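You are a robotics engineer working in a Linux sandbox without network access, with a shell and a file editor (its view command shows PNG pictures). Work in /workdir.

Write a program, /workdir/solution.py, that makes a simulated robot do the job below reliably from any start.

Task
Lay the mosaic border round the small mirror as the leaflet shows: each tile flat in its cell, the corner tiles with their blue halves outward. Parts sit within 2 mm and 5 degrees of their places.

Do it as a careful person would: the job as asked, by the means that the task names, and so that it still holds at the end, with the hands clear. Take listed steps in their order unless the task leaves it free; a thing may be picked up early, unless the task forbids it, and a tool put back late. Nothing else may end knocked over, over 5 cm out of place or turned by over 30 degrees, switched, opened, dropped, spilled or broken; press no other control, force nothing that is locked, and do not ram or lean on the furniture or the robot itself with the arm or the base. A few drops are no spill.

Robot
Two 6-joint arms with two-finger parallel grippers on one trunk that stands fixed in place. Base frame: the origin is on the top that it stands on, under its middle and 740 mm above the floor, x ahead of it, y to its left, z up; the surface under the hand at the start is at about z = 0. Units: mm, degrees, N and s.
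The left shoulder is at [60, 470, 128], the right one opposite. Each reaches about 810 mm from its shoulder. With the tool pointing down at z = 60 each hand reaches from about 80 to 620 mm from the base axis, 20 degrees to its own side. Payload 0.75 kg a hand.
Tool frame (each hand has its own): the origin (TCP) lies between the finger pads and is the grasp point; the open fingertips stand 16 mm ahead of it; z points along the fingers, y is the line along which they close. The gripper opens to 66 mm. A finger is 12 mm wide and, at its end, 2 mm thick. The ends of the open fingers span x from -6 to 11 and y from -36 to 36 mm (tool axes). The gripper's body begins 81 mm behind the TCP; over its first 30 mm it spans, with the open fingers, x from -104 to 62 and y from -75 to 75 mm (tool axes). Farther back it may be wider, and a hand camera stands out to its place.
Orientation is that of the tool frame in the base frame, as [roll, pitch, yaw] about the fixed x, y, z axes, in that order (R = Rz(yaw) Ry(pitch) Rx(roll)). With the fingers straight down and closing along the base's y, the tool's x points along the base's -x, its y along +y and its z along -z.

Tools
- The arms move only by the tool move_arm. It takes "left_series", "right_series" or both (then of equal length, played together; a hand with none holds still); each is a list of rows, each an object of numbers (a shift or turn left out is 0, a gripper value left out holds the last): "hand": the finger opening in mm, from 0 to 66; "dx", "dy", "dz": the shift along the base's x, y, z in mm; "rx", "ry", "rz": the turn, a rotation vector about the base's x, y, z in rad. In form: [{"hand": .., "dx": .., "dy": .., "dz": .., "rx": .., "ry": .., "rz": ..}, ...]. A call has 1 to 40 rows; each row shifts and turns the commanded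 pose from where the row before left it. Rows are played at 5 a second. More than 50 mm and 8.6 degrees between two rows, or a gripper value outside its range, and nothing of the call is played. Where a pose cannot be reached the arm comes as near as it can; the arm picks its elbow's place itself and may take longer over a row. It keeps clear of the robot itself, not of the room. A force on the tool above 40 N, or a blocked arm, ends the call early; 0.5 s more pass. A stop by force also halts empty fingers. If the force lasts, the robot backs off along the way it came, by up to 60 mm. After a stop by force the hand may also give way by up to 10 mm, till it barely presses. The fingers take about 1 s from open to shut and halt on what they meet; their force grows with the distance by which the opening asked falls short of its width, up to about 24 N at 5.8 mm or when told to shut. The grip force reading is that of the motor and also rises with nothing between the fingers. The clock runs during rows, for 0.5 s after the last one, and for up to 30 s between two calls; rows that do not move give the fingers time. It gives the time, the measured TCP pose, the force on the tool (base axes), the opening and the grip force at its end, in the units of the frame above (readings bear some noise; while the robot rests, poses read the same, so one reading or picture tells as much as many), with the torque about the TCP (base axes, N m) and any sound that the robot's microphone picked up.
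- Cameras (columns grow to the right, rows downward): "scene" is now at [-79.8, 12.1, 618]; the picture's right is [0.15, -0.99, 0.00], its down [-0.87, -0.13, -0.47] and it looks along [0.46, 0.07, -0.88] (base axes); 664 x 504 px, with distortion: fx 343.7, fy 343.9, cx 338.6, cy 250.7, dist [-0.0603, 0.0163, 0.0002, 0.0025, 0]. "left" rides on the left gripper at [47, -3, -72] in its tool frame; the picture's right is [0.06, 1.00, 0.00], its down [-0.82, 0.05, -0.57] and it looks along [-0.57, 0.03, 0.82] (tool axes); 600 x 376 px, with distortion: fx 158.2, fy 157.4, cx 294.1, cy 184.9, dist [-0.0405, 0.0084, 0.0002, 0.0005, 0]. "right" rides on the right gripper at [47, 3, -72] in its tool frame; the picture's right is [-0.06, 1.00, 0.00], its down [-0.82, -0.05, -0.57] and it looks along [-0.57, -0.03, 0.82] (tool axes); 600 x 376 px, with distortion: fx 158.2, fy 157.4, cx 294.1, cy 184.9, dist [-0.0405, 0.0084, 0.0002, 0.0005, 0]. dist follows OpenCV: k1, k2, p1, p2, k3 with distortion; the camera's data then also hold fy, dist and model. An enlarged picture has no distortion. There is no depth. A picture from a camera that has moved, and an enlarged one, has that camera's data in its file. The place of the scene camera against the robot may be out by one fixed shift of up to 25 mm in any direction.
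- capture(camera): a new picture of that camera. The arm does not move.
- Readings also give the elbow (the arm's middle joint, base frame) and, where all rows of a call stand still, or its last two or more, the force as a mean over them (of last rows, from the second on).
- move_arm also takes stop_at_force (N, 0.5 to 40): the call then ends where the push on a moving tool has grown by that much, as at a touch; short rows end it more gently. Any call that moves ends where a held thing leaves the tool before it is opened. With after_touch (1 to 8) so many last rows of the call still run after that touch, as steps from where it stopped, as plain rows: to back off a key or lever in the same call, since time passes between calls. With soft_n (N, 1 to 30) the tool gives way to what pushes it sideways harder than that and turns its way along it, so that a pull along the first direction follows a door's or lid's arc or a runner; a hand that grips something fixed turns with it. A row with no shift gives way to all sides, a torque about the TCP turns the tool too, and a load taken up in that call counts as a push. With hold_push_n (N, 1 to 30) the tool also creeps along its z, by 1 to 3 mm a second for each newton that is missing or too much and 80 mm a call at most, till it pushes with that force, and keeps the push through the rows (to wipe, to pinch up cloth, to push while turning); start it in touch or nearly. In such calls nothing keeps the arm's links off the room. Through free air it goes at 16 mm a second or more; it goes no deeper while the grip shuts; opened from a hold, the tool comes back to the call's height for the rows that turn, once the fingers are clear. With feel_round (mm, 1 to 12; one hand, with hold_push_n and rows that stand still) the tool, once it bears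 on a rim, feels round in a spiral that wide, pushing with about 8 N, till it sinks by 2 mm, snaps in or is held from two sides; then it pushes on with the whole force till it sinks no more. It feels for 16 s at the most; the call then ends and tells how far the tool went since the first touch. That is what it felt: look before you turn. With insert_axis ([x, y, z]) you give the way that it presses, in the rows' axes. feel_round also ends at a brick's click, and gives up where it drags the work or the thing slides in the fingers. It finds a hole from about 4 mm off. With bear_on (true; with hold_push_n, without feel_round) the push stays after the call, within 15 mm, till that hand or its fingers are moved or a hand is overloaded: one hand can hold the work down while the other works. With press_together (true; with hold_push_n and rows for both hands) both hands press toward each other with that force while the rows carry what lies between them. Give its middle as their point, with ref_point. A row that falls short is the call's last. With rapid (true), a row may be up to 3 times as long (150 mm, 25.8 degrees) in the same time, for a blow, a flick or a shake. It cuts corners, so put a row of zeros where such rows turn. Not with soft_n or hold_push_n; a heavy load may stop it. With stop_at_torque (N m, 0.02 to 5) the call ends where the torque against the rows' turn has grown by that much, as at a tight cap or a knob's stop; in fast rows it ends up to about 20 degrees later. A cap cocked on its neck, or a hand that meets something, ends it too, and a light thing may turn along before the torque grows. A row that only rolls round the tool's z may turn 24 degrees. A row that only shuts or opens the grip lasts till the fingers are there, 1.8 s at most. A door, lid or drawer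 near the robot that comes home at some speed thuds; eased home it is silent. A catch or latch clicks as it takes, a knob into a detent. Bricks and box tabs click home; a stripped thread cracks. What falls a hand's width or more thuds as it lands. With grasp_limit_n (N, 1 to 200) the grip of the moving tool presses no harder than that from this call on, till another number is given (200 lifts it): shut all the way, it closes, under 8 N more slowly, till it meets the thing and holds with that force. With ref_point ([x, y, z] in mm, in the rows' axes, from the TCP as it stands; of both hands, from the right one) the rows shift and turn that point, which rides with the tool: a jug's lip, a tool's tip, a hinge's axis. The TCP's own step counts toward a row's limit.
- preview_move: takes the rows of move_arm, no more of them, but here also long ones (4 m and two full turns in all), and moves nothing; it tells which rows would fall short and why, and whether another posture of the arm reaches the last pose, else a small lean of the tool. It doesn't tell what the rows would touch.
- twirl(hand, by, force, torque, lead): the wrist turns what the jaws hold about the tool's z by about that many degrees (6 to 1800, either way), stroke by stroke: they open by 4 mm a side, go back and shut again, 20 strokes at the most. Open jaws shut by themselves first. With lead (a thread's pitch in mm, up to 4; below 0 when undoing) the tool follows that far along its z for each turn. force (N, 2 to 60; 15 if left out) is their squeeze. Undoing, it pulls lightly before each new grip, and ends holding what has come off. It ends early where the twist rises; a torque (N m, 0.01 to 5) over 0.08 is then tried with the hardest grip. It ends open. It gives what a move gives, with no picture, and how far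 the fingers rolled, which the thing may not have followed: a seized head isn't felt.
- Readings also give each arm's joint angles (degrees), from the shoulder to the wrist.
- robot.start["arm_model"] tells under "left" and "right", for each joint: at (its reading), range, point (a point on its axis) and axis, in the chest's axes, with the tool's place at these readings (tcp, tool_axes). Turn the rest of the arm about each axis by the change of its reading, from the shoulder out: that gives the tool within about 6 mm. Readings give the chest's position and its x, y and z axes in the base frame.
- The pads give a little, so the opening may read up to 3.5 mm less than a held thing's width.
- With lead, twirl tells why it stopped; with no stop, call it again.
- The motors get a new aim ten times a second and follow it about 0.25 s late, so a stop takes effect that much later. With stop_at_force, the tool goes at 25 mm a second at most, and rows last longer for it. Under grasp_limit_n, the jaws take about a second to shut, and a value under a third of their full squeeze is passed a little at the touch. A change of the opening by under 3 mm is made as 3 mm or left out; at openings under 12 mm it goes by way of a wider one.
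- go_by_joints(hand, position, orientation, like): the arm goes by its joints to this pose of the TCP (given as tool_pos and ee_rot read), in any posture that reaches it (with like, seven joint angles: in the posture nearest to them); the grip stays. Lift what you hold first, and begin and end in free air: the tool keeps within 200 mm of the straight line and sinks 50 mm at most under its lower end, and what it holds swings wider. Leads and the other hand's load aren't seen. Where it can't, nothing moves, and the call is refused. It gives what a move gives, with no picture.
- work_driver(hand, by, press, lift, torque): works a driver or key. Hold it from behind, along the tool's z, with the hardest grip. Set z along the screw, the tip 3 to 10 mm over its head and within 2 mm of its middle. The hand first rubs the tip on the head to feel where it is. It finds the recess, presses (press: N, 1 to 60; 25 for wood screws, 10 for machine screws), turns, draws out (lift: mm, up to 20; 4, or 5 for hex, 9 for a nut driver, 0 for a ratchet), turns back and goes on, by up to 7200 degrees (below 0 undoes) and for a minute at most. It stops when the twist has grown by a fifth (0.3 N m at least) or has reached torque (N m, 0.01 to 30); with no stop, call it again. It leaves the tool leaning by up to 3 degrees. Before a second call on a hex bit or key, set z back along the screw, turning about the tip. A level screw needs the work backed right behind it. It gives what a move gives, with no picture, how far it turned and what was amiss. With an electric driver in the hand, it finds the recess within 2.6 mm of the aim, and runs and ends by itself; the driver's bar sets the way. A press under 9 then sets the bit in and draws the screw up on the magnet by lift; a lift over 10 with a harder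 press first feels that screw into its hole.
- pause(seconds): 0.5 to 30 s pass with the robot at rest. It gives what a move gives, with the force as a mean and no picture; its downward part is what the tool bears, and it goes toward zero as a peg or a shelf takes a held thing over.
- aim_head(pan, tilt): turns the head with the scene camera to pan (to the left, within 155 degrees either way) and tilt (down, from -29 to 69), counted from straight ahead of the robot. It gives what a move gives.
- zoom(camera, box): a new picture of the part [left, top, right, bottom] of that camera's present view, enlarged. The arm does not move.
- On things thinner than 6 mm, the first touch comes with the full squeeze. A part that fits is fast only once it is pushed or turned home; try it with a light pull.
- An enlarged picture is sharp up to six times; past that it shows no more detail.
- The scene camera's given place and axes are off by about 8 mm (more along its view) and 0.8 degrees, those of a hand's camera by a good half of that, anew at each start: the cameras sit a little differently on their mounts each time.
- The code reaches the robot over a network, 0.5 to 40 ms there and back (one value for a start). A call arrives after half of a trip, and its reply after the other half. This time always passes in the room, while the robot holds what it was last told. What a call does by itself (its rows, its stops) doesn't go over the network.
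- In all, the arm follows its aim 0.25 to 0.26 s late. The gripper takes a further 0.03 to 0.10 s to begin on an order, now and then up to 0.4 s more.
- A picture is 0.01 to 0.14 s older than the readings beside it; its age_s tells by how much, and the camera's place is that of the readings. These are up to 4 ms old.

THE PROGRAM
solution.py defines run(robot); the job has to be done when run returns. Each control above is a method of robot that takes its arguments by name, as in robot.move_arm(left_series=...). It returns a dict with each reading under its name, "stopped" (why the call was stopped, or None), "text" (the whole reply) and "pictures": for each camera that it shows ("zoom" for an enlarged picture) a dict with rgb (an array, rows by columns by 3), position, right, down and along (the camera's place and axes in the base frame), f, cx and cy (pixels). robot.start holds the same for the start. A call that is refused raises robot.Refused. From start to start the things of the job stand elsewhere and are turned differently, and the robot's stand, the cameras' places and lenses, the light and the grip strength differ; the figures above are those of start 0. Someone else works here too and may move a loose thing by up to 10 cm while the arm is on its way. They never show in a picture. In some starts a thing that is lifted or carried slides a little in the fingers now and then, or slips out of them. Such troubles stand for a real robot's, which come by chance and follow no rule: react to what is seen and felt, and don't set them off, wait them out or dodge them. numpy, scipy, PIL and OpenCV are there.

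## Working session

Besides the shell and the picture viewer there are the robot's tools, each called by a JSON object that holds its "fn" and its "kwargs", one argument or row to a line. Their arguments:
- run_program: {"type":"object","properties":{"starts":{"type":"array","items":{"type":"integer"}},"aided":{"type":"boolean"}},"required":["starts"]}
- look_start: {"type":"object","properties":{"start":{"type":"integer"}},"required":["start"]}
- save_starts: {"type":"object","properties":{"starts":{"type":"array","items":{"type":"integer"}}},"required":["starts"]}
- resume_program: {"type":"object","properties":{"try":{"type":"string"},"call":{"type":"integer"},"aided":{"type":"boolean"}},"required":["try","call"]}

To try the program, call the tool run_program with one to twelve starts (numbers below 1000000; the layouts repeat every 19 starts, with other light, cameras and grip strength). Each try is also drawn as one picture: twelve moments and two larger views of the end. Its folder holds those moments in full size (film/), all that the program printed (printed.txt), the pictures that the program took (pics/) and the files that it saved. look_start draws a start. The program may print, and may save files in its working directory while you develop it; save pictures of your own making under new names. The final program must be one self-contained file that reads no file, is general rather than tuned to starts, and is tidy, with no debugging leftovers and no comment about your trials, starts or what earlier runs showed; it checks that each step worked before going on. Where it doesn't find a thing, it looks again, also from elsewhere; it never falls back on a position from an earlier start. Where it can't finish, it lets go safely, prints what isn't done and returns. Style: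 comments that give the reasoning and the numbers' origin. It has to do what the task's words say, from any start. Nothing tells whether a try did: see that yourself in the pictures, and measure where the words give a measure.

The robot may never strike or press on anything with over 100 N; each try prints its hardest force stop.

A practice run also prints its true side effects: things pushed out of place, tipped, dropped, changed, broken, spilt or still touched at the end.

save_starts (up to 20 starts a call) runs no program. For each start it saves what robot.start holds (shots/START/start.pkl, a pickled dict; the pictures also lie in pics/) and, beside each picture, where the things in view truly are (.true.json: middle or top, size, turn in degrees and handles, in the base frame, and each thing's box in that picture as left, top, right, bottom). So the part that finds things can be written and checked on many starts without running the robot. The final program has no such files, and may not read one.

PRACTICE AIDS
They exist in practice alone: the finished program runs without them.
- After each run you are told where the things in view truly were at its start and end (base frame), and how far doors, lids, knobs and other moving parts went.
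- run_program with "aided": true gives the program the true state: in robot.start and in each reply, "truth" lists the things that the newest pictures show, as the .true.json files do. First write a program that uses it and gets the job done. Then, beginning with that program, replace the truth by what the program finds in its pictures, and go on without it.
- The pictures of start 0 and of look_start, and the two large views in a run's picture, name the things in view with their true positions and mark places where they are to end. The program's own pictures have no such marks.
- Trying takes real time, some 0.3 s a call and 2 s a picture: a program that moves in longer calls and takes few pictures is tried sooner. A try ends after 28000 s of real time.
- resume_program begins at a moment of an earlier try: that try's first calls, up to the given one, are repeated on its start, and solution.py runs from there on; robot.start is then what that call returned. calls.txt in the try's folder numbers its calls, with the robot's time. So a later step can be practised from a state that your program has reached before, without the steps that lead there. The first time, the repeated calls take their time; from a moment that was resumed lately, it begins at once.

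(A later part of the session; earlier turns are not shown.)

```bash
cd /workdir; cat src/d_tile.py src/e_board.py src/f_calib.py
```

```text
TILE = np.array([14.0, 14.0, 5.5])  # half sizes; a corner tile's blue half lies towards +x +y
CORNERS = TILE * np.array(list(product((-1, 1), repeat=3)))
BEVEL = 0.8


def colour_masks(rgb):
    """Teal, blue, yellow and colourless pixels, by the logarithms of red and blue against green."""
    red, green, blue = np.log(np.moveaxis(rgb, -1, 0) + 4)
    u, w, lit = red - green, blue - green, rgb.max(-1) > 38
    return {"teal": lit & (u < -0.2) & (w < 0.08) & (w > -0.4),
            "blue": lit & (w > 0.2) & (u < 0.15),
            "yellow": lit & (w < -0.42) & (u < -0.4 * w),
            "white": (abs(u - 0.02) < 0.14) & (w > -0.3) & (w <= 0.2)}


def blobs(view, low, high, z, step, known=(), margin=1.5):
    """Outlines of the patches of tile colour and tile size, seen on the plane at z.

    The tiles known (kind, pose), grown by a margin, are left out wherever the picture has their colour.
    """
    rgb, valid, places = view.from_above(low, high, z, step)
    rgb = cv2.GaussianBlur(rgb, (0, 0), 0.7)
    masks = colour_masks(rgb)
    wide = np.ones((int(48 / step) | 1,) * 2, np.uint8)
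    ground = cv2.morphologyEx(cv2.GaussianBlur(rgb[..., 2], (0, 0), 2 / step), cv2.MORPH_OPEN, wide)
    masks["white"] &= (rgb[..., 2] > 1.35 * ground + 8) & (rgb[..., 2] > 80)
    eye = view.camera[:3, 3]
    for kind, frame in known:
        rays = apply(frame, CORNERS + margin * np.sign(CORNERS) * (1, 1, 0)) - eye
        shadow = (eye[:2] + rays[:, :2] * (z - eye[2]) / rays[:, 2:] - low) / step
        covered = cv2.fillConvexPoly(np.zeros(valid.shape, np.uint8), cv2.convexHull(shadow.round().astype(np.int32)), 1)
        for colour in {"white", "blue" if kind == "corner" else kind}:
            masks[colour] &= covered == 0
    small = np.ones((max(int(2.4 / step), 2) | 1,) * 2, np.uint8)
    edge = cv2.dilate((~valid).astype(np.uint8), np.ones((3, 3), np.uint8), borderValue=1) > 0
    found = []
    for kind in ("teal", "yellow", "blue"):
        mask = masks[kind] | masks["white"] if kind == "blue" else masks[kind]
        mask = cv2.morphologyEx((mask & valid).astype(np.uint8), cv2.MORPH_CLOSE, np.ones((3, 3), np.uint8))
        count, labels, stats, _ = cv2.connectedComponentsWithStats(cv2.morphologyEx(mask, cv2.MORPH_OPEN, small))
        for label in range(1, count):
            if not 250 < stats[label, 4] * step ** 2 < 1900:
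                continue
            part = labels == label
            outline = cv2.convexHull(places[part][:, :2].astype(np.float32))[:, 0]
            if not edge[part].any() and max(cv2.minAreaRect(outline)[1]) < 54:
                found.append(outline.astype(float))
    return found


def poses_for(view, outline, z, starts, free):
    """Move tile poses till their shadows from the camera on the plane at z match an outline.

    Outlines are compared by their extent in 24 directions. free scales the six ways in which a pose may move.
    """
    eye, angles = view.camera[:3, 3], np.arange(24) * np.pi / 12
    ways = np.c_[np.cos(angles), np.sin(angles)]
    wanted = ((outline - eye[:2]) @ ways.T).max(0)
    turns, places = np.array([s[:3, :3] for s in starts]), np.array([s[:3, 3] for s in starts])
    for _ in range(12):
        arms = np.einsum("nij,kj->nki", turns, CORNERS - 0.3 * np.sign(CORNERS))
        corners = arms + places[:, None] - eye
        scale = (z - eye[2]) / corners[..., 2]
        extent = scale[..., None] * (corners[..., :2] @ ways.T)
        pick = np.arange(len(starts))[:, None], extent.argmax(1)
        misfit = wanted - extent.max(1)
        pull = np.dstack([scale[pick][..., None] * ways, -extent.max(1) / corners[pick][..., 2]])
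        pull = np.dstack([pull, np.cross(arms[pick], pull) / 14]) * free
        step = np.linalg.solve(pull.transpose(0, 2, 1) @ pull + 0.05 * np.eye(6),
                               np.einsum("nkj,nk->nj", pull, misfit)[..., None])[..., 0] * free
        places = places + step[:, :3]
        turns = Rotation.from_rotvec(np.clip(step[:, 3:] / 14, -0.3, 0.3)).as_matrix() @ turns
    errors = np.sqrt((misfit ** 2).mean(1))
    return [(errors[n], upright(pose(places[n], turns[n]))) for n in errors.argsort()]


def upright(frame):
    """The same tile with its upper face as +z: a half turn about the diagonal keeps the blue half in place."""
    return frame if frame[2, 2] >= 0 else frame @ pose(turn=rot(np.pi * unit(X + Y)))


def quarter(count):
    return flat(0, 0, 0, 90 * count)


def tile_edges(eye, kind):
    """Points on the edges of a tile that an eye (tile frame) sees: place, direction, outward, weight."""
    radius, rows = 0.0 if kind == "corner" else BEVEL, []
    facing = (abs(eye) - TILE) / np.linalg.norm(eye)
    for axis, j, k in ((0, 1, 2), (1, 0, 2), (2, 0, 1)):
        along, steps = np.eye(3)[axis], np.arange(-10.5, 11, 3) if axis < 2 else np.array([-1.7, 1.7])
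        for sign_j, sign_k in product((-1, 1), repeat=2):
            # A face counts as seen if it looks 0.8 mm wide or more.
            seen = [s * eye[a] > 0 and 2 * TILE[b] * facing[a] > 0.8 for a, b, s in ((j, k, sign_j), (k, j, sign_k))]
            if any(seen):
                slant = sign_j * np.eye(3)[j] + sign_k * np.eye(3)[k]
                core = slant * (TILE - radius)
                outward = unit(np.cross(core - eye, along))
                outward *= np.sign(outward @ slant + 1e-9)
                place = core + radius * (unit(slant) if all(seen) else outward)
                weight = 0.35 if all(seen) and radius else 1.0 if axis < 2 and sign_k * eye[2] > 0 else 0.5
                rows += [np.r_[place + s * along, along, outward, weight] for s in steps]
    if kind == "corner" and facing[2] > 0.2:
        rows += [np.r_[s, -s, TILE[2] * np.sign(eye[2]), unit(X - Y), unit(X + Y), 1.0] for s in np.arange(-10, 11, 4)]
    return np.array(rows)


def steps_found(view, frame, edges, reach):
    """Where the colour changes most across each edge (mm outward), and how much for its brightness."""
    pixel = np.linalg.norm(apply(frame, edges[:, :3]), axis=1).mean() / view.f
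    step = max(0.4 * pixel, reach / 25)
    offsets = np.arange(-int(reach / step) - 6, int(reach / step) + 7) * step
    colours = view.across(frame, edges[:, :3], edges[:, 3:6], edges[:, 6:9], offsets, 1.0)
    change = np.linalg.norm(gaussian_filter1d(colours, 2, axis=1, order=1), axis=2)[:, 5:-5] * 5
    change /= np.linalg.norm(colours, axis=2).mean(1, keepdims=True) + 60
    place, height = peak(change * (1 - 0.3 * (offsets[5:-5] / reach) ** 2), offsets[5:-5])
    return place, height, pixel


def fit_tile(view, frame, kind, reaches, doubt, expected=None, others=(), sunk=False):
    """Refine a tile's pose (base frame) on its edges. Also gives how well the picture bears them out, 0 to 1."""
    eye, support = view.camera[:3, 3], []

    def measure(seen, reach):
        world = view.camera @ seen
        edges = tile_edges(inv(seen)[:3, 3], kind)
        edges = edges[edges[:, 2] > (-3 if sunk else -np.inf)]
        edges = edges[view.shows(apply(seen, edges[:, :3]), False) & ~hidden(eye, apply(world, edges[:, :3]), others)]
        if len(edges) < 8:
            support[:] = [0.0, 0.0]
            return np.zeros((0, 10))
        place, height, pixel = steps_found(view, seen, edges, reach)
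        good = np.clip(height / 0.1, 0, 1) * np.exp(-0.5 * (place / (0.15 + 0.4 * pixel)) ** 2)
        support[:] = [np.average(good, weights=edges[:, 9]), ((good - 0.3) * np.maximum(edges[:, 9], 0.5)).sum()]
        error = np.hypot(0.05, 0.25 * pixel) / edges[:, 9] * np.maximum(1, 0.12 / (height + 1e-6))
        return np.c_[edges[:, :6], edges[:, :3] + place[:, None] * edges[:, 6:9], error][height > 0.02]

    back = inv(view.camera)
    seen = fit_edges(back @ frame, measure, reaches, back @ (frame if expected is None else expected), doubt)[0]
    measure(seen, reaches[-1])
    return view.camera @ seen, *support


def read_face(view, frame):
    """The kind of a tile by the colours of its upper face, its pose with the blue half set right, and how sure."""
    spots = np.array([(x, y, TILE[2]) for x in np.arange(-10.5, 11, 3) for y in np.arange(-10.5, 11, 3)])
    masks = colour_masks(view.sample(view.pixels(apply(inv(view.camera) @ frame, spots))[None])[0])
    options = [(masks[kind].mean(), kind, frame) for kind in masks]
    for count in range(4):
        side = spots @ quarter(count)[:3, :3] @ (X + Y)
        options.append(((masks["blue"][side > 2].mean() + masks["white"][side < -2].mean()) / 2, "corner",
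                        frame @ quarter(count)))
    sure, kind, frame = max(options, key=lambda option: option[0])
    return kind, frame, sure


def see_tile(view, outline, z):
    """The pose and kind of the tile behind an outline: lying flat if its edges bear that out, else any way."""
    centre, eye = np.r_[(outline.max(0) + outline.min(0)) / 2, z], view.camera[:3, 3]
    level = [flat(*centre, yaw) for yaw in (0, 30, 60)]
    leaning = [pose(centre, rot(np.radians(tilt) * flat(0, 0, 0, way)[:3, 0]) @ start[:3, :3])
               for tilt in (25, 65) for way in range(0, 360, 60) for start in level]
    guesses = [(poses_for(view, outline, z, level, np.array([1, 1, 1, 0, 0, 1]))[0][1], 0.7)]
    for error, frame in poses_for(view, outline, z, leaning, np.ones(6)):
        if len(guesses) < 7 and all(frame[:3, 2] @ other[:3, 2] < 0.99 for other, _ in guesses):
            guesses.append((frame, 15))
    results = []
    for frame, slack in guesses:
        kind, frame, _ = read_face(view, frame)
        frame, borne, score = fit_tile(view, frame, kind, (2.5, 1.5, 0.8), (5, 5, 8, slack, slack, 15))
        kind, frame, sure = read_face(view, frame)
        results.append((score + 10 * sure + (2 if slack < 1 else 0), borne, sure, kind, frame))
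    return sorted(results, key=lambda result: -result[0])


PITCH, RIB, BOARD, BOARD_Z = 31.0, 2.0, np.array([99.0, 83.5]), 24.0
RING = [(i, j) for i in range(6) for j in range(5) if i in (0, 5) or j in (0, 4)]


def seat(cell):
    """Where a tile lies in a cell, in the board's frame, whose z = 0 is the top of the ribs."""
    return flat((cell[0] - 2.5) * PITCH, (cell[1] - 2) * PITCH, TILE[2] - RIB)


def rib_points():
    """Points on the ribs that have wood on both sides, with the direction along and across the rib."""
    rows = []
    for (i, j), (di, dj) in product(RING, ((1, 0), (-1, 0), (0, 1), (0, -1))):
        if not (0 <= i + di < 6 and 0 <= j + dj < 5) or ((i + di, j + dj) in RING and di + dj > 0):
            outward = np.array([di, dj, 0.0])
            middle, along = seat((i, j))[:3, 3] * (1, 1, 0) + outward * PITCH / 2, np.cross(Z, outward)
            rows += [np.r_[middle + s * along, along, outward] for s in (-10, -5, 0, 5, 10)]
    return np.array(rows)


def rim_points(eye):
    """Points on the board's outline as an eye sees it; the board is 12 mm thick, its edges rounded by 1.5 mm."""
    rows, radius = [], 1.5
    for outward, half, length in ((X, *BOARD), (-X, *BOARD), (Y, *BOARD[::-1]), (-Y, *BOARD[::-1])):
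        along, over = np.cross(Z, outward), eye @ outward < half
        core = outward * (half - radius) - Z * (RIB + (radius if over else 12 - radius))
        normal = unit(np.cross(core - eye, along))
        normal *= np.sign(normal @ outward)
        rows += [np.r_[core + radius * normal + s * along, along, normal, 1 if over else 0.3]
                 for s in np.arange(8 - length, length - 7, 7)]
    return np.array(rows)


RIBS = rib_points()


def ribs_found(view, frame, ribs, reach):
    """A rib is 1.5 mm wide and paler than the wood beside it, whatever shade lies on them: more blue for its red."""
    step, side = 0.15, 12
    offsets = np.arange(-int(reach / step) - 22, int(reach / step) + 23) * step
    colours = view.across(frame, ribs[:, :3], ribs[:, 3:6], ribs[:, 6:9], offsets, 1.7)
    warm = colours[..., :2].mean(2) + 1
    usual = np.median(colours[..., 2] / warm, axis=1, keepdims=True)
    pale = gaussian_filter1d((colours[..., 2] - usual * warm) / np.median(warm, axis=1, keepdims=True), 3, axis=1)
    before, on, after = pale[:, :-2 * side], pale[:, side:-side], pale[:, 2 * side:]
    plain = (abs(before) < 0.09) & (abs(after) < 0.09) & (abs(offsets[side:-side]) <= reach)
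    place, height = peak(np.where(maximum_filter1d(plain, 5, axis=1), on - (before + after) / 2, 0), offsets[side:-side])
    return place, (height > 0.03) & (height < 0.3) & (abs(usual[:, 0] - 0.62) < 0.22)


def rim_found(view, frame, rim, reach):
    """At the outline, wood gives way to the dark mat or to the shade on the table."""
    step = 0.15
    offsets = np.arange(-int(reach / step) - 8, int(reach / step) + 9) * step
    colours = view.across(frame, rim[:, :3], rim[:, 3:6], rim[:, 6:9], offsets, 2.0)
    fall = -gaussian_filter1d(colours[..., 0], 2, axis=1, order=1) * 5 / (colours[..., 0].max(1, keepdims=True) + 20)
    inner = np.roll(colours, 7, axis=1)
    wood = (inner[..., 0] > 1.2 * inner[..., 2]) & (inner[..., 2] > 0.3 * inner[..., 0])
    place, height = peak(np.where(wood, fall, 0)[:, 7:-7], offsets[7:-7])
    return place, height > 0.1


def fit_board(view, board, reaches, doubt, laid=(), held=()):
    """Refine the board's pose (base frame) on its ribs, its outline and the tiles laid (kind, pose on the board).

    Returns the pose, its covariance, and how many edge points agree with it of how many that should be seen.
    """
    tried = [0]

    def measure(seen, reach):
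        eye = inv(seen)[:3, 3]
        boxes = [frame for _, frame in laid] + [inv(view.camera @ seen) @ frame for frame in held]
        tops = [np.zeros((0, 10))]
        for kind, frame in laid if reach < 2 else ():
            edges = tile_edges(apply(inv(frame), eye), kind)[::3]
            edges = edges[edges[:, 9] == 1]
            tops.append(np.c_[apply(frame, edges[:, :3]), edges[:, 3:6] @ frame[:3, :3].T,
                              edges[:, 6:9] @ frame[:3, :3].T, edges[:, 9]])
        rows, tried[0] = [np.zeros((0, 10))], 0
        for feature, edges in (("rib", RIBS), ("rim", rim_points(eye)), ("top", np.vstack(tops))):
            keep = view.shows(apply(seen, edges[:, :3]))
            for shift in (-1.8, 1.8) if feature == "rib" else (0,):
                keep &= ~hidden(eye, edges[:, :3] + shift * edges[:, 6:9], boxes)
            edges = edges[keep]
            if len(edges) == 0:
                continue
            pixel = apply(seen, edges[:, :3])[:, 2] / view.f
            if feature == "rib":
                (place, good), error = ribs_found(view, seen, edges, reach), np.hypot(0.05, 0.2 * pixel)
            elif feature == "rim":
                (place, good), error = rim_found(view, seen, edges, reach), np.hypot(0.2, 0.3 * pixel) / edges[:, 9]
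            else:
                place, height, _ = steps_found(view, seen, edges, reach)
                good, error = height > 0.06, np.hypot(0.4, 0.3 * pixel)
            rows.append(np.c_[edges[:, :6], edges[:, :3] + place[:, None] * edges[:, 6:9], error][good])
            tried[0] += len(edges)
        return np.vstack(rows)

    seen = inv(view.camera) @ board
    seen, spread, misfit = fit_edges(seen, measure, reaches, seen, doubt)
    return view.camera @ seen, spread, int((abs(misfit) < 0.5).sum()), tried[0]


def spot_board(view):
    """Likely poses of the board, best first: a coloured ring round a colourless mirror, mostly on the grey mat."""
    step = 3.0
    rgb, valid, places = view.from_above((0, -360), (630, 360), BOARD_Z, step)
    coloured = (np.clip((np.ptp(rgb, axis=2) / (rgb.max(2) + 30) - 0.1) / 0.15, 0, 1) - 0.5) * valid
    x, y = np.meshgrid(*[np.arange(-48, 49) * step] * 2)
    found = []
    for yaw in range(-90, 90, 4):
        local = abs(np.dstack([x, y]) @ flat(0, 0, 0, yaw)[:2, :2])
        out = (local - BOARD).max(2)
        ring, mirror, around = (out < 0) & (out > -37), (out <= -37) & (out > -62), (out >= 0) & (out < 14)
        stencil = ring / ring.sum() - 0.7 * mirror / mirror.sum() - 0.5 * around / around.sum()
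        score = cv2.filter2D(coloured.astype(np.float32), -1, stencil.astype(np.float32), borderType=cv2.BORDER_CONSTANT)
        best = np.unravel_index(score.argmax(), score.shape)
        found.append((score[best], flat(*places[best], yaw)))
    return [frame for score, frame in sorted(found, key=lambda option: -option[0])[:3]]


def cell_state(view, board, cell, tiles):
    """Whether a cell shows its wooden floor ("empty") or a tile's colour ("filled"); None if it can't be seen."""
    home = board @ seat(cell)
    spots = apply(home, [(x, y, -TILE[2]) for x in range(-10, 11, 4) for y in range(-10, 11, 4)])
    others = [frame for frame in tiles if np.linalg.norm((frame - home)[:3, 3]) > 3]
    points = apply(inv(view.camera), spots)
    points = points[view.shows(points) & ~hidden(view.camera[:3, 3], spots, others)]
    if len(points) < 9:
        return None
    rgb = view.sample(view.pixels(points)[None])[0]
    wood = (rgb[:, 0] > 1.1 * rgb[:, 1]) & (rgb[:, 1] > 1.1 * rgb[:, 2]) & ~colour_masks(rgb)["yellow"]
    log("   cell", cell, len(points), "wood %.2f" % wood.mean()) if len(tiles) > len(others) - 0 and wood.mean() > 0.1 or len(tiles) == len(others) and wood.mean() < 0.95 else None #dbg
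    return "empty" if wood.mean() > 0.75 else "filled" if wood.mean() < 0.4 else None


# How far a hand camera may sit from its given place (mm, rad), and the opening from its reading (mm).
MOUNT_DOUBT = np.array([5, 5, 5, 0.009, 0.009, 0.009, 0.7])


def balance_for(views):
    """Colour gains that make the mat a grey of 60: it fills the darker half of the ground before the robot."""
    rgb = np.concatenate([colours[valid] for colours, valid, _ in
                          (view.from_above((250, -220), (420, 220), 10, 3) for view in views)])
    light = rgb.max(1)
    return (60 / np.median(rgb[(light > np.percentile(light, 10)) & (light < np.percentile(light, 55))], 0)).astype(np.float32)


def fingertips(view):
    """Rays (x, y at depth 1) to the near inner corners of the two fingertips, seen against something bright.

    Each is a dark wedge that opens from straight down to about 70 degrees outward.
    """
    light = cv2.GaussianBlur(view.rgb.max(2), (0, 0), 0.8)
    x, y = np.meshgrid(*[np.arange(-24, 25)] * 2)
    columns, rows = np.meshgrid(*map(np.arange, view.size))
    rays = []
    for side in (-1, 1):
        angle = np.degrees(np.arctan2(side * x, y)) % 360
        sectors = [(angle > low) & (angle < high) & (np.hypot(x, y) < 24)
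                   for low, high in ((10, 58), (95, 170), (170, 260), (260, 335))]
        dark, *bright = [cv2.filter2D(light, -1, (sector / sector.sum()).astype(np.float32)) for sector in sectors]
        given = view.pixels(apply(inv(view.arm.given_mount), TIP + side * Y * view.opening / 2))
        score = np.min(bright, 0) / (dark + 10) * (np.hypot(columns - given[0], rows - given[1]) < 100)
        row, column = np.unravel_index(score.argmax(), score.shape)
        patch = cv2.resize(cv2.getRectSubPix(light, (21, 21), (float(column), float(row))), None, fx=4, fy=4)
        inside = np.argwhere(patch <= max((dark + np.min(bright, 0))[row, column] / 2, patch.min()))[:, ::-1]
        depth = inside @ (side, 1)
        tip = (inside[depth <= depth.min() + 2].mean(0) - 41.5) / 4 + (column, row)
        rays.append((tip - view.middle) / view.f)
    return np.array(rays)


def tip_misfit(mount, tips, slack):
    """How far (mm) the fingertips seen lie from where they should, for a camera at this place on the tool."""
    rows = []
    for opening, rays in tips:
        points = apply(inv(mount), [TIP + side * Y * (opening + slack) / 2 for side in (-1, 1)])
        rows.append(points[:, :2] - rays * points[:, 2:])
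    return np.ravel(rows)


def calibrate(arms, board, sightings, tips):
    """Find each arm's joint errors and camera mount, and the board's pose, from pictures of the board.

    A sighting is (arm, joint readings, board in the camera's frame, its covariance).
    Returns the board's pose and each sighting's misfit in standard errors.
    """
    degree = np.radians(1)
    usual = np.r_[[2, 1.5, 1.5, 3, 3, 3, 0.7, 0.7], MOUNT_DOUBT]
    whiten = []
    for _, _, seen, spread in sightings:
        turn = seen[:3, :3]
        carry = np.block([[turn, np.cross(seen[:3, 3], turn, axis=0)], [0 * turn, turn]])
        whiten.append(np.linalg.inv(np.linalg.cholesky(
            4 * carry @ spread @ carry.T + np.diag([0.35] * 3 + [0.1 * degree] * 3) ** 2)))
    level = flat(*board[:2, 3], BOARD_Z, yaw_of(board))

    def misfits(x):
        rows, place = [], level @ nudge(x[:6] * np.r_[50, 50, 2, 2 * degree, 2 * degree, 20 * degree])
        for arm, part in zip(arms, x[6:].reshape(len(arms), -1) * usual):
            arm.errors, arm.mount = part[:8], arm.given_mount @ nudge(part[8:14])
            rows.append(tip_misfit(arm.mount, tips.get(arm.name, ()), part[14]) / 0.2)
        for (arm, q, seen, _), scale in zip(sightings, whiten):
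            rows.append(scale @ gap(np.eye(4), inv(arm.tool(q) @ arm.mount) @ place @ inv(seen)))
        return place, rows

    x = least_squares(lambda x: np.concatenate([x, *misfits(x)[1]]), np.zeros(6 + 15 * len(arms)), xtol=1e-3).x
    board, rows = misfits(x)
    return board, [np.sqrt(np.mean(row ** 2)) for row in rows[len(arms):]]
```

```bash
cd /workdir; sed -n 1,330p src/g_job.py
```

```text
# The leaflet's border seen from above (top row first), and the order of its steps.
PATTERN = ("ctbytc",
           "w....y",
           "b....b",
           "y....w",
           "ctybtc")
ORDER = ("corner", "teal", "yellow", "blue", "white")
KIND = {cell: next(kind for kind in ORDER if kind[0] == PATTERN[4 - cell[1]][cell[0]]) for cell in RING}
OUTWARD = {(5, 4): 0, (0, 4): 1, (0, 0): 2, (5, 0): 3}  # quarter turns that put a corner tile's blue half outward

# Parts of the hand camera's view: the ground below the hand, the board, the space between the fingers,
# the fingertips, and what lies ahead of the fingertips.
WIDE, MIDDLE, NEAR = [130, 0, 470, 213], [150, 10, 450, 198], [190, 65, 410, 203]
TIPS, AHEAD = [205, 110, 385, 223], [175, 100, 425, 257]
CARRY = 78.0  # the TCP's height for crossing: a held tile then clears the laid ones by 25 mm
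GAPE = 42.0   # the opening for taking a tile: 7 mm to spare on each side
PLAY = 0.75   # how far a tile can shift from the middle of its cell: (31 - 1.5 - 28) / 2


class Loose:
    """A tile that is not in its cell; votes is about the number of pictures that have shown it."""

    def __init__(self, kind, frame, votes):
        self.kind, self.frame, self.votes = kind, frame, votes


def hold(count, pitch):
    """The tool's pose in the frame of a tile that it holds, after so many quarter turns and leaning by pitch.

    The tips' middle is 2 mm off the tool's axis. They reach 1 mm past the tile's middle, which leaves them
    1.5 mm over the mirror when the tile is in its cell.
    """
    return quarter(count) @ pose(turn=rot(Y * np.radians(pitch))) @ DOWN @ pose((-2, 0, 1 - TIP[2]))


def same_way(kind, frame, before):
    """A plain tile looks the same after a quarter turn: take the turn that is nearest to the pose before."""
    turns = [frame @ quarter(count) for count in range(1 if kind == "corner" else 4)]
    return max(turns, key=lambda turned: turned[:3, 0] @ before[:3, 0])


class Scene:
    """What is known of the board and the tiles, and the ways of looking that keep it true."""

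    def __init__(self, robot):
        self.robot = robot
        self.arms = [Arm(robot, name) for name in ("left", "right")]
        self.working = None  # the arm that is over the table
        self.board = None    # the board's pose
        self.laid = {}       # for each filled cell, the tile's pose on the board
        self.loose = []
        self.ground, self.bare = None, {}

    def open_cells(self, kind):
        return [cell for cell in RING if KIND[cell] == kind and cell not in self.laid]

    def in_cells(self, board=np.eye(4)):
        """Kinds and poses of the tiles laid: on the board, or in the base frame if the board's pose is given."""
        return [(KIND[cell], board @ frame) for cell, frame in self.laid.items()]

    def laid_poses(self):
        return [self.board @ frame for frame in self.laid.values()]

    def is_laid(self, frame):
        return any(np.linalg.norm(laid[:3, 3] - frame[:3, 3]) < 7 for laid in self.laid_poses())

    def over_rim(self, places):
        """How far outside the board's outline these places are; below zero, they are over the board."""
        return (abs(apply(inv(self.board), places)[..., :2]) - BOARD).max(-1)

    def parking(self, arm):
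        return flat(400, arm.side * 400, 240) @ DOWN

    def use(self, arm):
        """Only one hand at a time is over the work; the other waits at its own side."""
        if self.working not in (None, arm):
            self.working.travel(self.parking(self.working), 130)
        self.working = arm

    def overlook(self, arm, shift=0.0):
        """Three pictures that together cover this arm's half of the table."""
        self.use(arm)
        views = []
        for x, y in ((410, 230), (300, 150), (200, 190)):
            arm.travel(flat(x, arm.side * (y + shift), 270) @ DOWN, 130, 66)
            views.append(arm.look(WIDE))
            self.robot.mark(kind="survey", board=self.board, laid=dict(self.laid)) #dbg
        return views

    def view_board(self, arm, out, aside, z, roll):
        """A picture from over the board: so far out from the shoulder and aside, with the last joint near roll."""
        ahead = unit((self.board[:3, 3] - arm.shoulder) * (1, 1, 0))
        yaw = arm.side * (roll - np.degrees(np.arctan2(-arm.side * ahead[1], ahead[0])))
        for back in range(0, 300, 15):
            place = self.board[:3, 3] + (out - back) * ahead + aside * np.cross(Z, ahead)
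            tool = flat(*place[:2], z, yaw) @ pose(X * 25) @ DOWN
            if arm.room(arm.solve(tool)) > 2:
                arm.travel(tool, CARRY)
                return arm.look(WIDE)
        raise Trouble("the board is out of reach")

    def search_board(self, view, guesses):
        """The best fit of the board from rough guesses, or None if less than 70 % of its edges are there."""
        # The pattern is the same after a half turn, but the cells already filled must keep their names.
        guesses = [guess @ quarter(2 * (guess[:3, 0] @ self.board[:3, 0] < 0)) for guess in guesses]
        fits = [fit_board(view, guess, (10, 7, 4, 1.8, 1), (12, 12, 10, 4, 4, 5), self.in_cells()) for guess in guesses]
        fit = max(fits, key=lambda fit: fit[2] - 0.5 * fit[3])
        log("   board", fit[0][:3, 3], "%.1f %.1f" % (yaw_of(fit[0]), tilt_of(fit[0])), fit[2:]) #dbg
        return fit if fit[2] >= max(0.7 * fit[3], 40) else None

    def find_board(self, arm):
        """Find the board anew, wherever it may have been moved. Gives the picture that shows it."""
        self.use(arm)
        for site in ((0, 0, 150, 0), (-40, 40, 170, 80), (0, -40, 190, -70), (-60, 0, 220, 40)):
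            view = self.view_board(arm, *site)
            self.robot.mark(kind="find", board=self.board, laid=dict(self.laid)) #dbg
            fit = self.search_board(view, [self.board]) or self.search_board(view, spot_board(view))
            if fit:
                self.board = fit[0]
                return view
        raise Trouble("the board can't be found")

    def see_fingers(self, arm):
        """The fingertips at two openings, which tell where the camera sits; the ground behind them must be bright."""
        for x, y in ((400, 400), (430, 340), (350, 440), (430, 250), (200, 300)):
            arm.travel(flat(x, arm.side * y, 240) @ DOWN, 130)
            tips = []
            for opening in (60, 16):
                arm.grip(opening)
                tips.append((arm.opening, fingertips(arm.look(TIPS))))
                self.robot.mark(kind="finger") #dbg
            fit = least_squares(lambda v: np.r_[tip_misfit(arm.given_mount @ nudge(v), tips, v[6]) / 0.2,
                                                v / MOUNT_DOUBT], np.zeros(7))
            log(arm.name, "tips", fit.cost, (arm.given_mount @ nudge(fit.x))[:3, 3]) #dbg
            if fit.cost < 15:
                arm.mount = arm.given_mount @ nudge(fit.x)
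                return tips
        raise Trouble("the fingertips can't be made out")

    def prepare(self):
        """Learn both arms' errors from pictures of the fingertips and of the board from many sides."""
        tips, sightings, self.board = {}, [], None
        for arm in self.arms:
            self.use(arm)
            tips[arm.name] = self.see_fingers(arm)
            views = self.overlook(arm)
            gains = balance_for(views)
            arm.balance = arm.balance * gains
            for view in views:
                view.rgb *= gains
            if self.board is None:
                self.board = max((fit_board(view, guess, (12, 8, 4, 2), (15, 15, 15, 5, 5, 5))
                                  for view in views for guess in spot_board(view)), key=lambda fit: fit[2])[0]
            own = []
            for site in ((0, 0, 180, 60), (-60, 40, 120, 0), (0, -40, 90, -70), (-50, 0, 130, -145),
                         (-90, -30, 150, 130), (20, 40, 90, 70)):
                view = self.view_board(arm, *site)
                self.robot.mark(kind="calib") #dbg
                fit = (own and self.search_board(view, [self.board])) or self.search_board(view, spot_board(view))
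                if fit:
                    own.append((arm, view.q, inv(view.camera) @ fit[0], fit[1]))
                    self.board, misfits = calibrate([arm], fit[0], own, tips)
                    if max(misfits) > 3:
                        own.pop(int(np.argmax(misfits)))
            if len(own) < 4:
                raise Trouble("the board wasn't seen well")
            sightings += own
        self.board, misfits = calibrate(self.arms, self.board, sightings, tips)
        log("calibrated", self.board[:3, 3], yaw_of(self.board), tilt_of(self.board), np.array(misfits)) #dbg
        for arm in self.arms: log("   ", arm.errors, arm.mount[:3, 3]) #dbg
        self.robot.mark(cal={a.name: (a.errors, a.mount, a.balance) for a in self.arms}, sightings=[(s[0].name, *s[1:]) for s in sightings], tips=tips) #dbg
        if max(misfits) > 3:
            raise Trouble("the pictures of the board disagree")

    def glimpses(self, view):
        """The loose tiles in a picture from afar, each taken to lie flat: (weight, kind, pose)."""
        found, eye, level = [], view.camera[:3, 3], self.board[2, 3] - 7
        for outline in blobs(view, (30, -480), (560, 500), level, 1.2, self.in_cells(self.board), 4):
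            middle = np.r_[(outline.max(0) + outline.min(0)) / 2, level]
            z = level + (12 if self.over_rim(middle) < 0 else -2)
            middle = eye + (middle - eye) * (z - eye[2]) / (level - eye[2])
            starts = [flat(*middle, yaw) for yaw in (0, 30, 60)]
            error, frame = poses_for(view, outline, level, starts, np.array([1, 1, 0, 0, 0, 1]))[0]
            kind, frame, sure = read_face(view, frame)
            if error < 4.5 and sure > 0.35 and not self.is_laid(frame):
                found.append((sure / max(1, error / 1.5), kind, frame))
        return found

    def list_tiles(self, glimpses):
        """Join the glimpses of one place into one loose tile."""
        groups, self.loose = [], []
        for glimpse in sorted(glimpses, key=lambda glimpse: -glimpse[0]):
            near = [group for group in groups if np.linalg.norm((group[0][2] - glimpse[2])[:2, 3]) < 18]
            if near:
                near[0].append(glimpse)
            else:
                groups.append([glimpse])
        for group in groups:
            # Glare makes any tile look white, but not from every side.
            kind = max(ORDER, key=lambda k: sum(w for w, seen, _ in group if seen == k) * (0.4 if k == "white" else 1))
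            frame = next(frame for _, seen, frame in group if seen == kind)
            self.loose.append(Loose(kind, frame, sum(weight for weight, _, _ in group)))

    def survey(self):
        """Find the board, list the loose tiles, and map where the mat or the table lies bare."""
        view = self.find_board(self.working)
        for cell in list(self.laid):
            if cell_state(view, self.board, cell, self.laid_poses()) == "empty":
                del self.laid[cell]
        glimpses, mat, wood = self.glimpses(view), 0, 0
        for shift in (0, 60, -45):
            for arm in self.arms[::-1] if self.working is self.arms[1] else self.arms:
                for view in self.overlook(arm, shift):
                    glimpses += self.glimpses(view)
                    rgb, valid, self.ground = view.from_above((90, -330), (480, 330), self.board[2, 3] - 17, 3)
                    masks = colour_masks(rgb)
                    mat = mat + valid * np.where(masks["white"] & (rgb[..., 2] < 110), 1, -1)
                    wood = wood + valid * np.where((rgb[..., 0] > 1.3 * rgb[..., 2]) & ~masks["yellow"], 1, -1)
            self.list_tiles(glimpses)
            if all(sum(tile.kind == kind and tile.votes > 0.7 for tile in self.loose) >= len(self.open_cells(kind))
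                   for kind in ORDER):
                break
        # Mat and table top lie 14 and 24 mm under the ribs' top. A tile needs a patch of 50 mm.
        self.bare = {depth: cv2.erode((votes > 0).astype(np.uint8), np.ones((17, 17), np.uint8)) > 0
                     for depth, votes in ((14, mat), (24, wood))}
        for t in sorted(self.loose, key=lambda t: t.kind): log("  loose", t.kind, t.frame[:2, 3].round(), "%.1f" % t.votes, self.robot.near(t.frame)) #dbg

    def inspect(self, arm, tile):
        """Look at a tile from near by, and put right what is known of it."""
        view, place = arm.look(NEAR), tile.frame[:3, 3]
        self.robot.mark(kind="tile", frame=tile.frame, board=self.board, laid=dict(self.laid)) #dbg
        z = place[2] + 2
        outlines = blobs(view, place[:2] - 55, place[:2] + 55, z, 0.4, self.in_cells(self.board))
        for outline in sorted(outlines, key=lambda outline: np.linalg.norm(outline.mean(0) - place[:2]))[:2]:
            _, borne, sure, kind, frame = see_tile(view, outline, z)[0]
            log("   tile", kind, frame[:3, 3], "yaw %.1f tilt %.1f borne %.2f sure %.2f" % (yaw_of(frame), tilt_of(frame), borne, sure), self.robot.near(frame)) #dbg
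            off = abs(frame[:3, 3] - place)
            if borne > 0.55 and sure > 0.55 and off.max() < 22 and not self.is_laid(frame):
                tile.kind, tile.frame = kind, same_way(kind, frame, tile.frame)
                return
        raise Trouble("the tile isn't where it was")

    def lie_of(self, view, cell):
        """The pose on the board of a cell's tile, and whether it is seated; None if the picture doesn't tell.

        A tile that is caught on a rib leans by 3 to 4 degrees, which shows in a slanting view.
        """
        others = [self.board @ frame for other, frame in self.laid.items() if other != cell]
        home = self.board @ self.laid[cell]
        frame, borne, _ = fit_tile(view, home, KIND[cell], (2.5, 1.5, 0.8, 0.6), (1.5, 1.5, 1, 3, 3, 3), others=others, sunk=True)
        kind, turned, sure = read_face(view, frame)
        off = gap(home, turned if kind == "corner" else frame)
        log("   lie", cell, off[:3], np.degrees(off[3:]), "%.2f" % borne, kind, "%.2f" % sure, self.robot.near(frame)) #dbg
        if borne < 0.6:
            return frame, None
        return frame, bool(abs(off[:3]).max() < 1.8 and np.degrees(np.hypot(*off[3:5])) < 2.2 and abs(np.degrees(off[5])) < 4)

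    def check_cell(self, arm, cell):
        """Look at a laid tile at a slant, through the open fingers, from up to three sides. Gives its pose too."""
        self.use(arm)
        home, sites = self.board @ seat(cell), []
        for yaw in range(0, 360, 45):
            tool = flat(*home[:3, 3], yaw_of(home) + yaw) @ pose((-60, 0, 42)) @ DOWN
            q = arm.solve(tool)
            if arm.room(q) > 1:
                # From over the board, the camera sees the most of it.
                sites.append((abs(q[5] - arm.q[5]) / 90 + np.linalg.norm((tool - self.board)[:2, 3]) / 50, tool))
        frame, votes = home, 0
        for _, tool in sorted(sites, key=lambda site: site[0])[:3]:
            arm.travel(tool, tool[2, 3], 66)
            view = arm.look(AHEAD)
            self.robot.mark(kind="laid", board=self.board, laid=dict(self.laid), cell=cell) #dbg
            board, _, agree, tried = fit_board(view, self.board, (4, 2, 1, 0.8), (2, 2, 1.5, 0.4, 0.4, 1), self.in_cells())
            log("   board change", gap(self.board, board)[:3], np.degrees(gap(self.board, board)[3:]), agree, tried) #dbg
            if agree >= max(0.55 * tried, 12):
                self.board = board
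            frame, seated = self.lie_of(view, cell)
            if seated:
                return frame, True
            votes += seated is False
            if votes == 2:
                break
        return frame, False


class Job(Scene):
    """The planning and handling."""

    def __init__(self, robot):
        super().__init__(robot)
        self.held = self.gripped = None  # the held tile's pose in the tool's frame: now, and as it first sat
        self.failed = []                 # arm and tool pose of each grasp that came to nothing

    def effort(self, arm, tool):
        """What it costs the arm to be at a pose and at carrying height above it: infinite if it can't."""
        q = arm.solve(tool)
        room = arm.room(q)
        if room > 0:
            room = min(room, arm.room(arm.solve(raised(tool, CARRY), q)) + 1)
        return np.inf if room <= 0 else 3 / (room + 1) + (tilt_of(tool) / 20) ** 2

    def finger_room(self, tool, tile):
        """How far (mm) the open fingers stay from the other tiles and from the board."""
        tips = apply(tool, [(x, side * y, TIP[2]) for x in (-5, 2, 9) for side in (-1, 1) for y in (17, GAPE / 2 + 3)])
        boxes = [(other.frame, TILE) for other in self.loose if other is not tile and other.votes > 0.7]
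        boxes += [(frame, TILE) for frame in self.laid_poses()] + [(self.board @ pose(Z * -8), np.r_[BOARD, 6])]
        return min((abs(apply(inv(frame), tips)) - half).max(1).min() for frame, half in boxes)

    def layings(self, arm, kind, grasp):
        """The ways to lay a tile that is held so, cheapest first: (cost, cell, quarter turns)."""
        ways = []
        for cell in self.open_cells(kind):
            for count in [OUTWARD[cell]] if kind == "corner" else range(4):
                tool = seat(cell) @ quarter(count) @ grasp
                # The fingers close across the border, so that neither comes down on a neighbour.
                beside = [tuple(np.rint(cell + side * tool[:2, 1]).astype(int)) for side in (-1, 1)]
                if not any(other in (self.laid if kind == "corner" else RING) for other in beside):
                    # The camera sees most of the board when it is on the side of the board's middle.
                    blind = 0.3 * unit(tool[:2, 3]) @ tool[:2, 0]
                    ways.append((self.effort(arm, self.board @ tool) + blind, cell, count))
        return sorted(way for way in ways if way[0] < np.inf)

    def failures(self, tile):
        return [(arm, tool) for arm, tool in self.failed if np.linalg.norm((tool - tile.frame)[:2, 3]) < 22]

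    def plan(self, tile):
        """The best way to take a tile: the arm, the grasp, and whether it can be laid from that grasp."""
        best, level, failures = (np.inf,), tilt_of(tile.frame) < 8, self.failures(tile)
```

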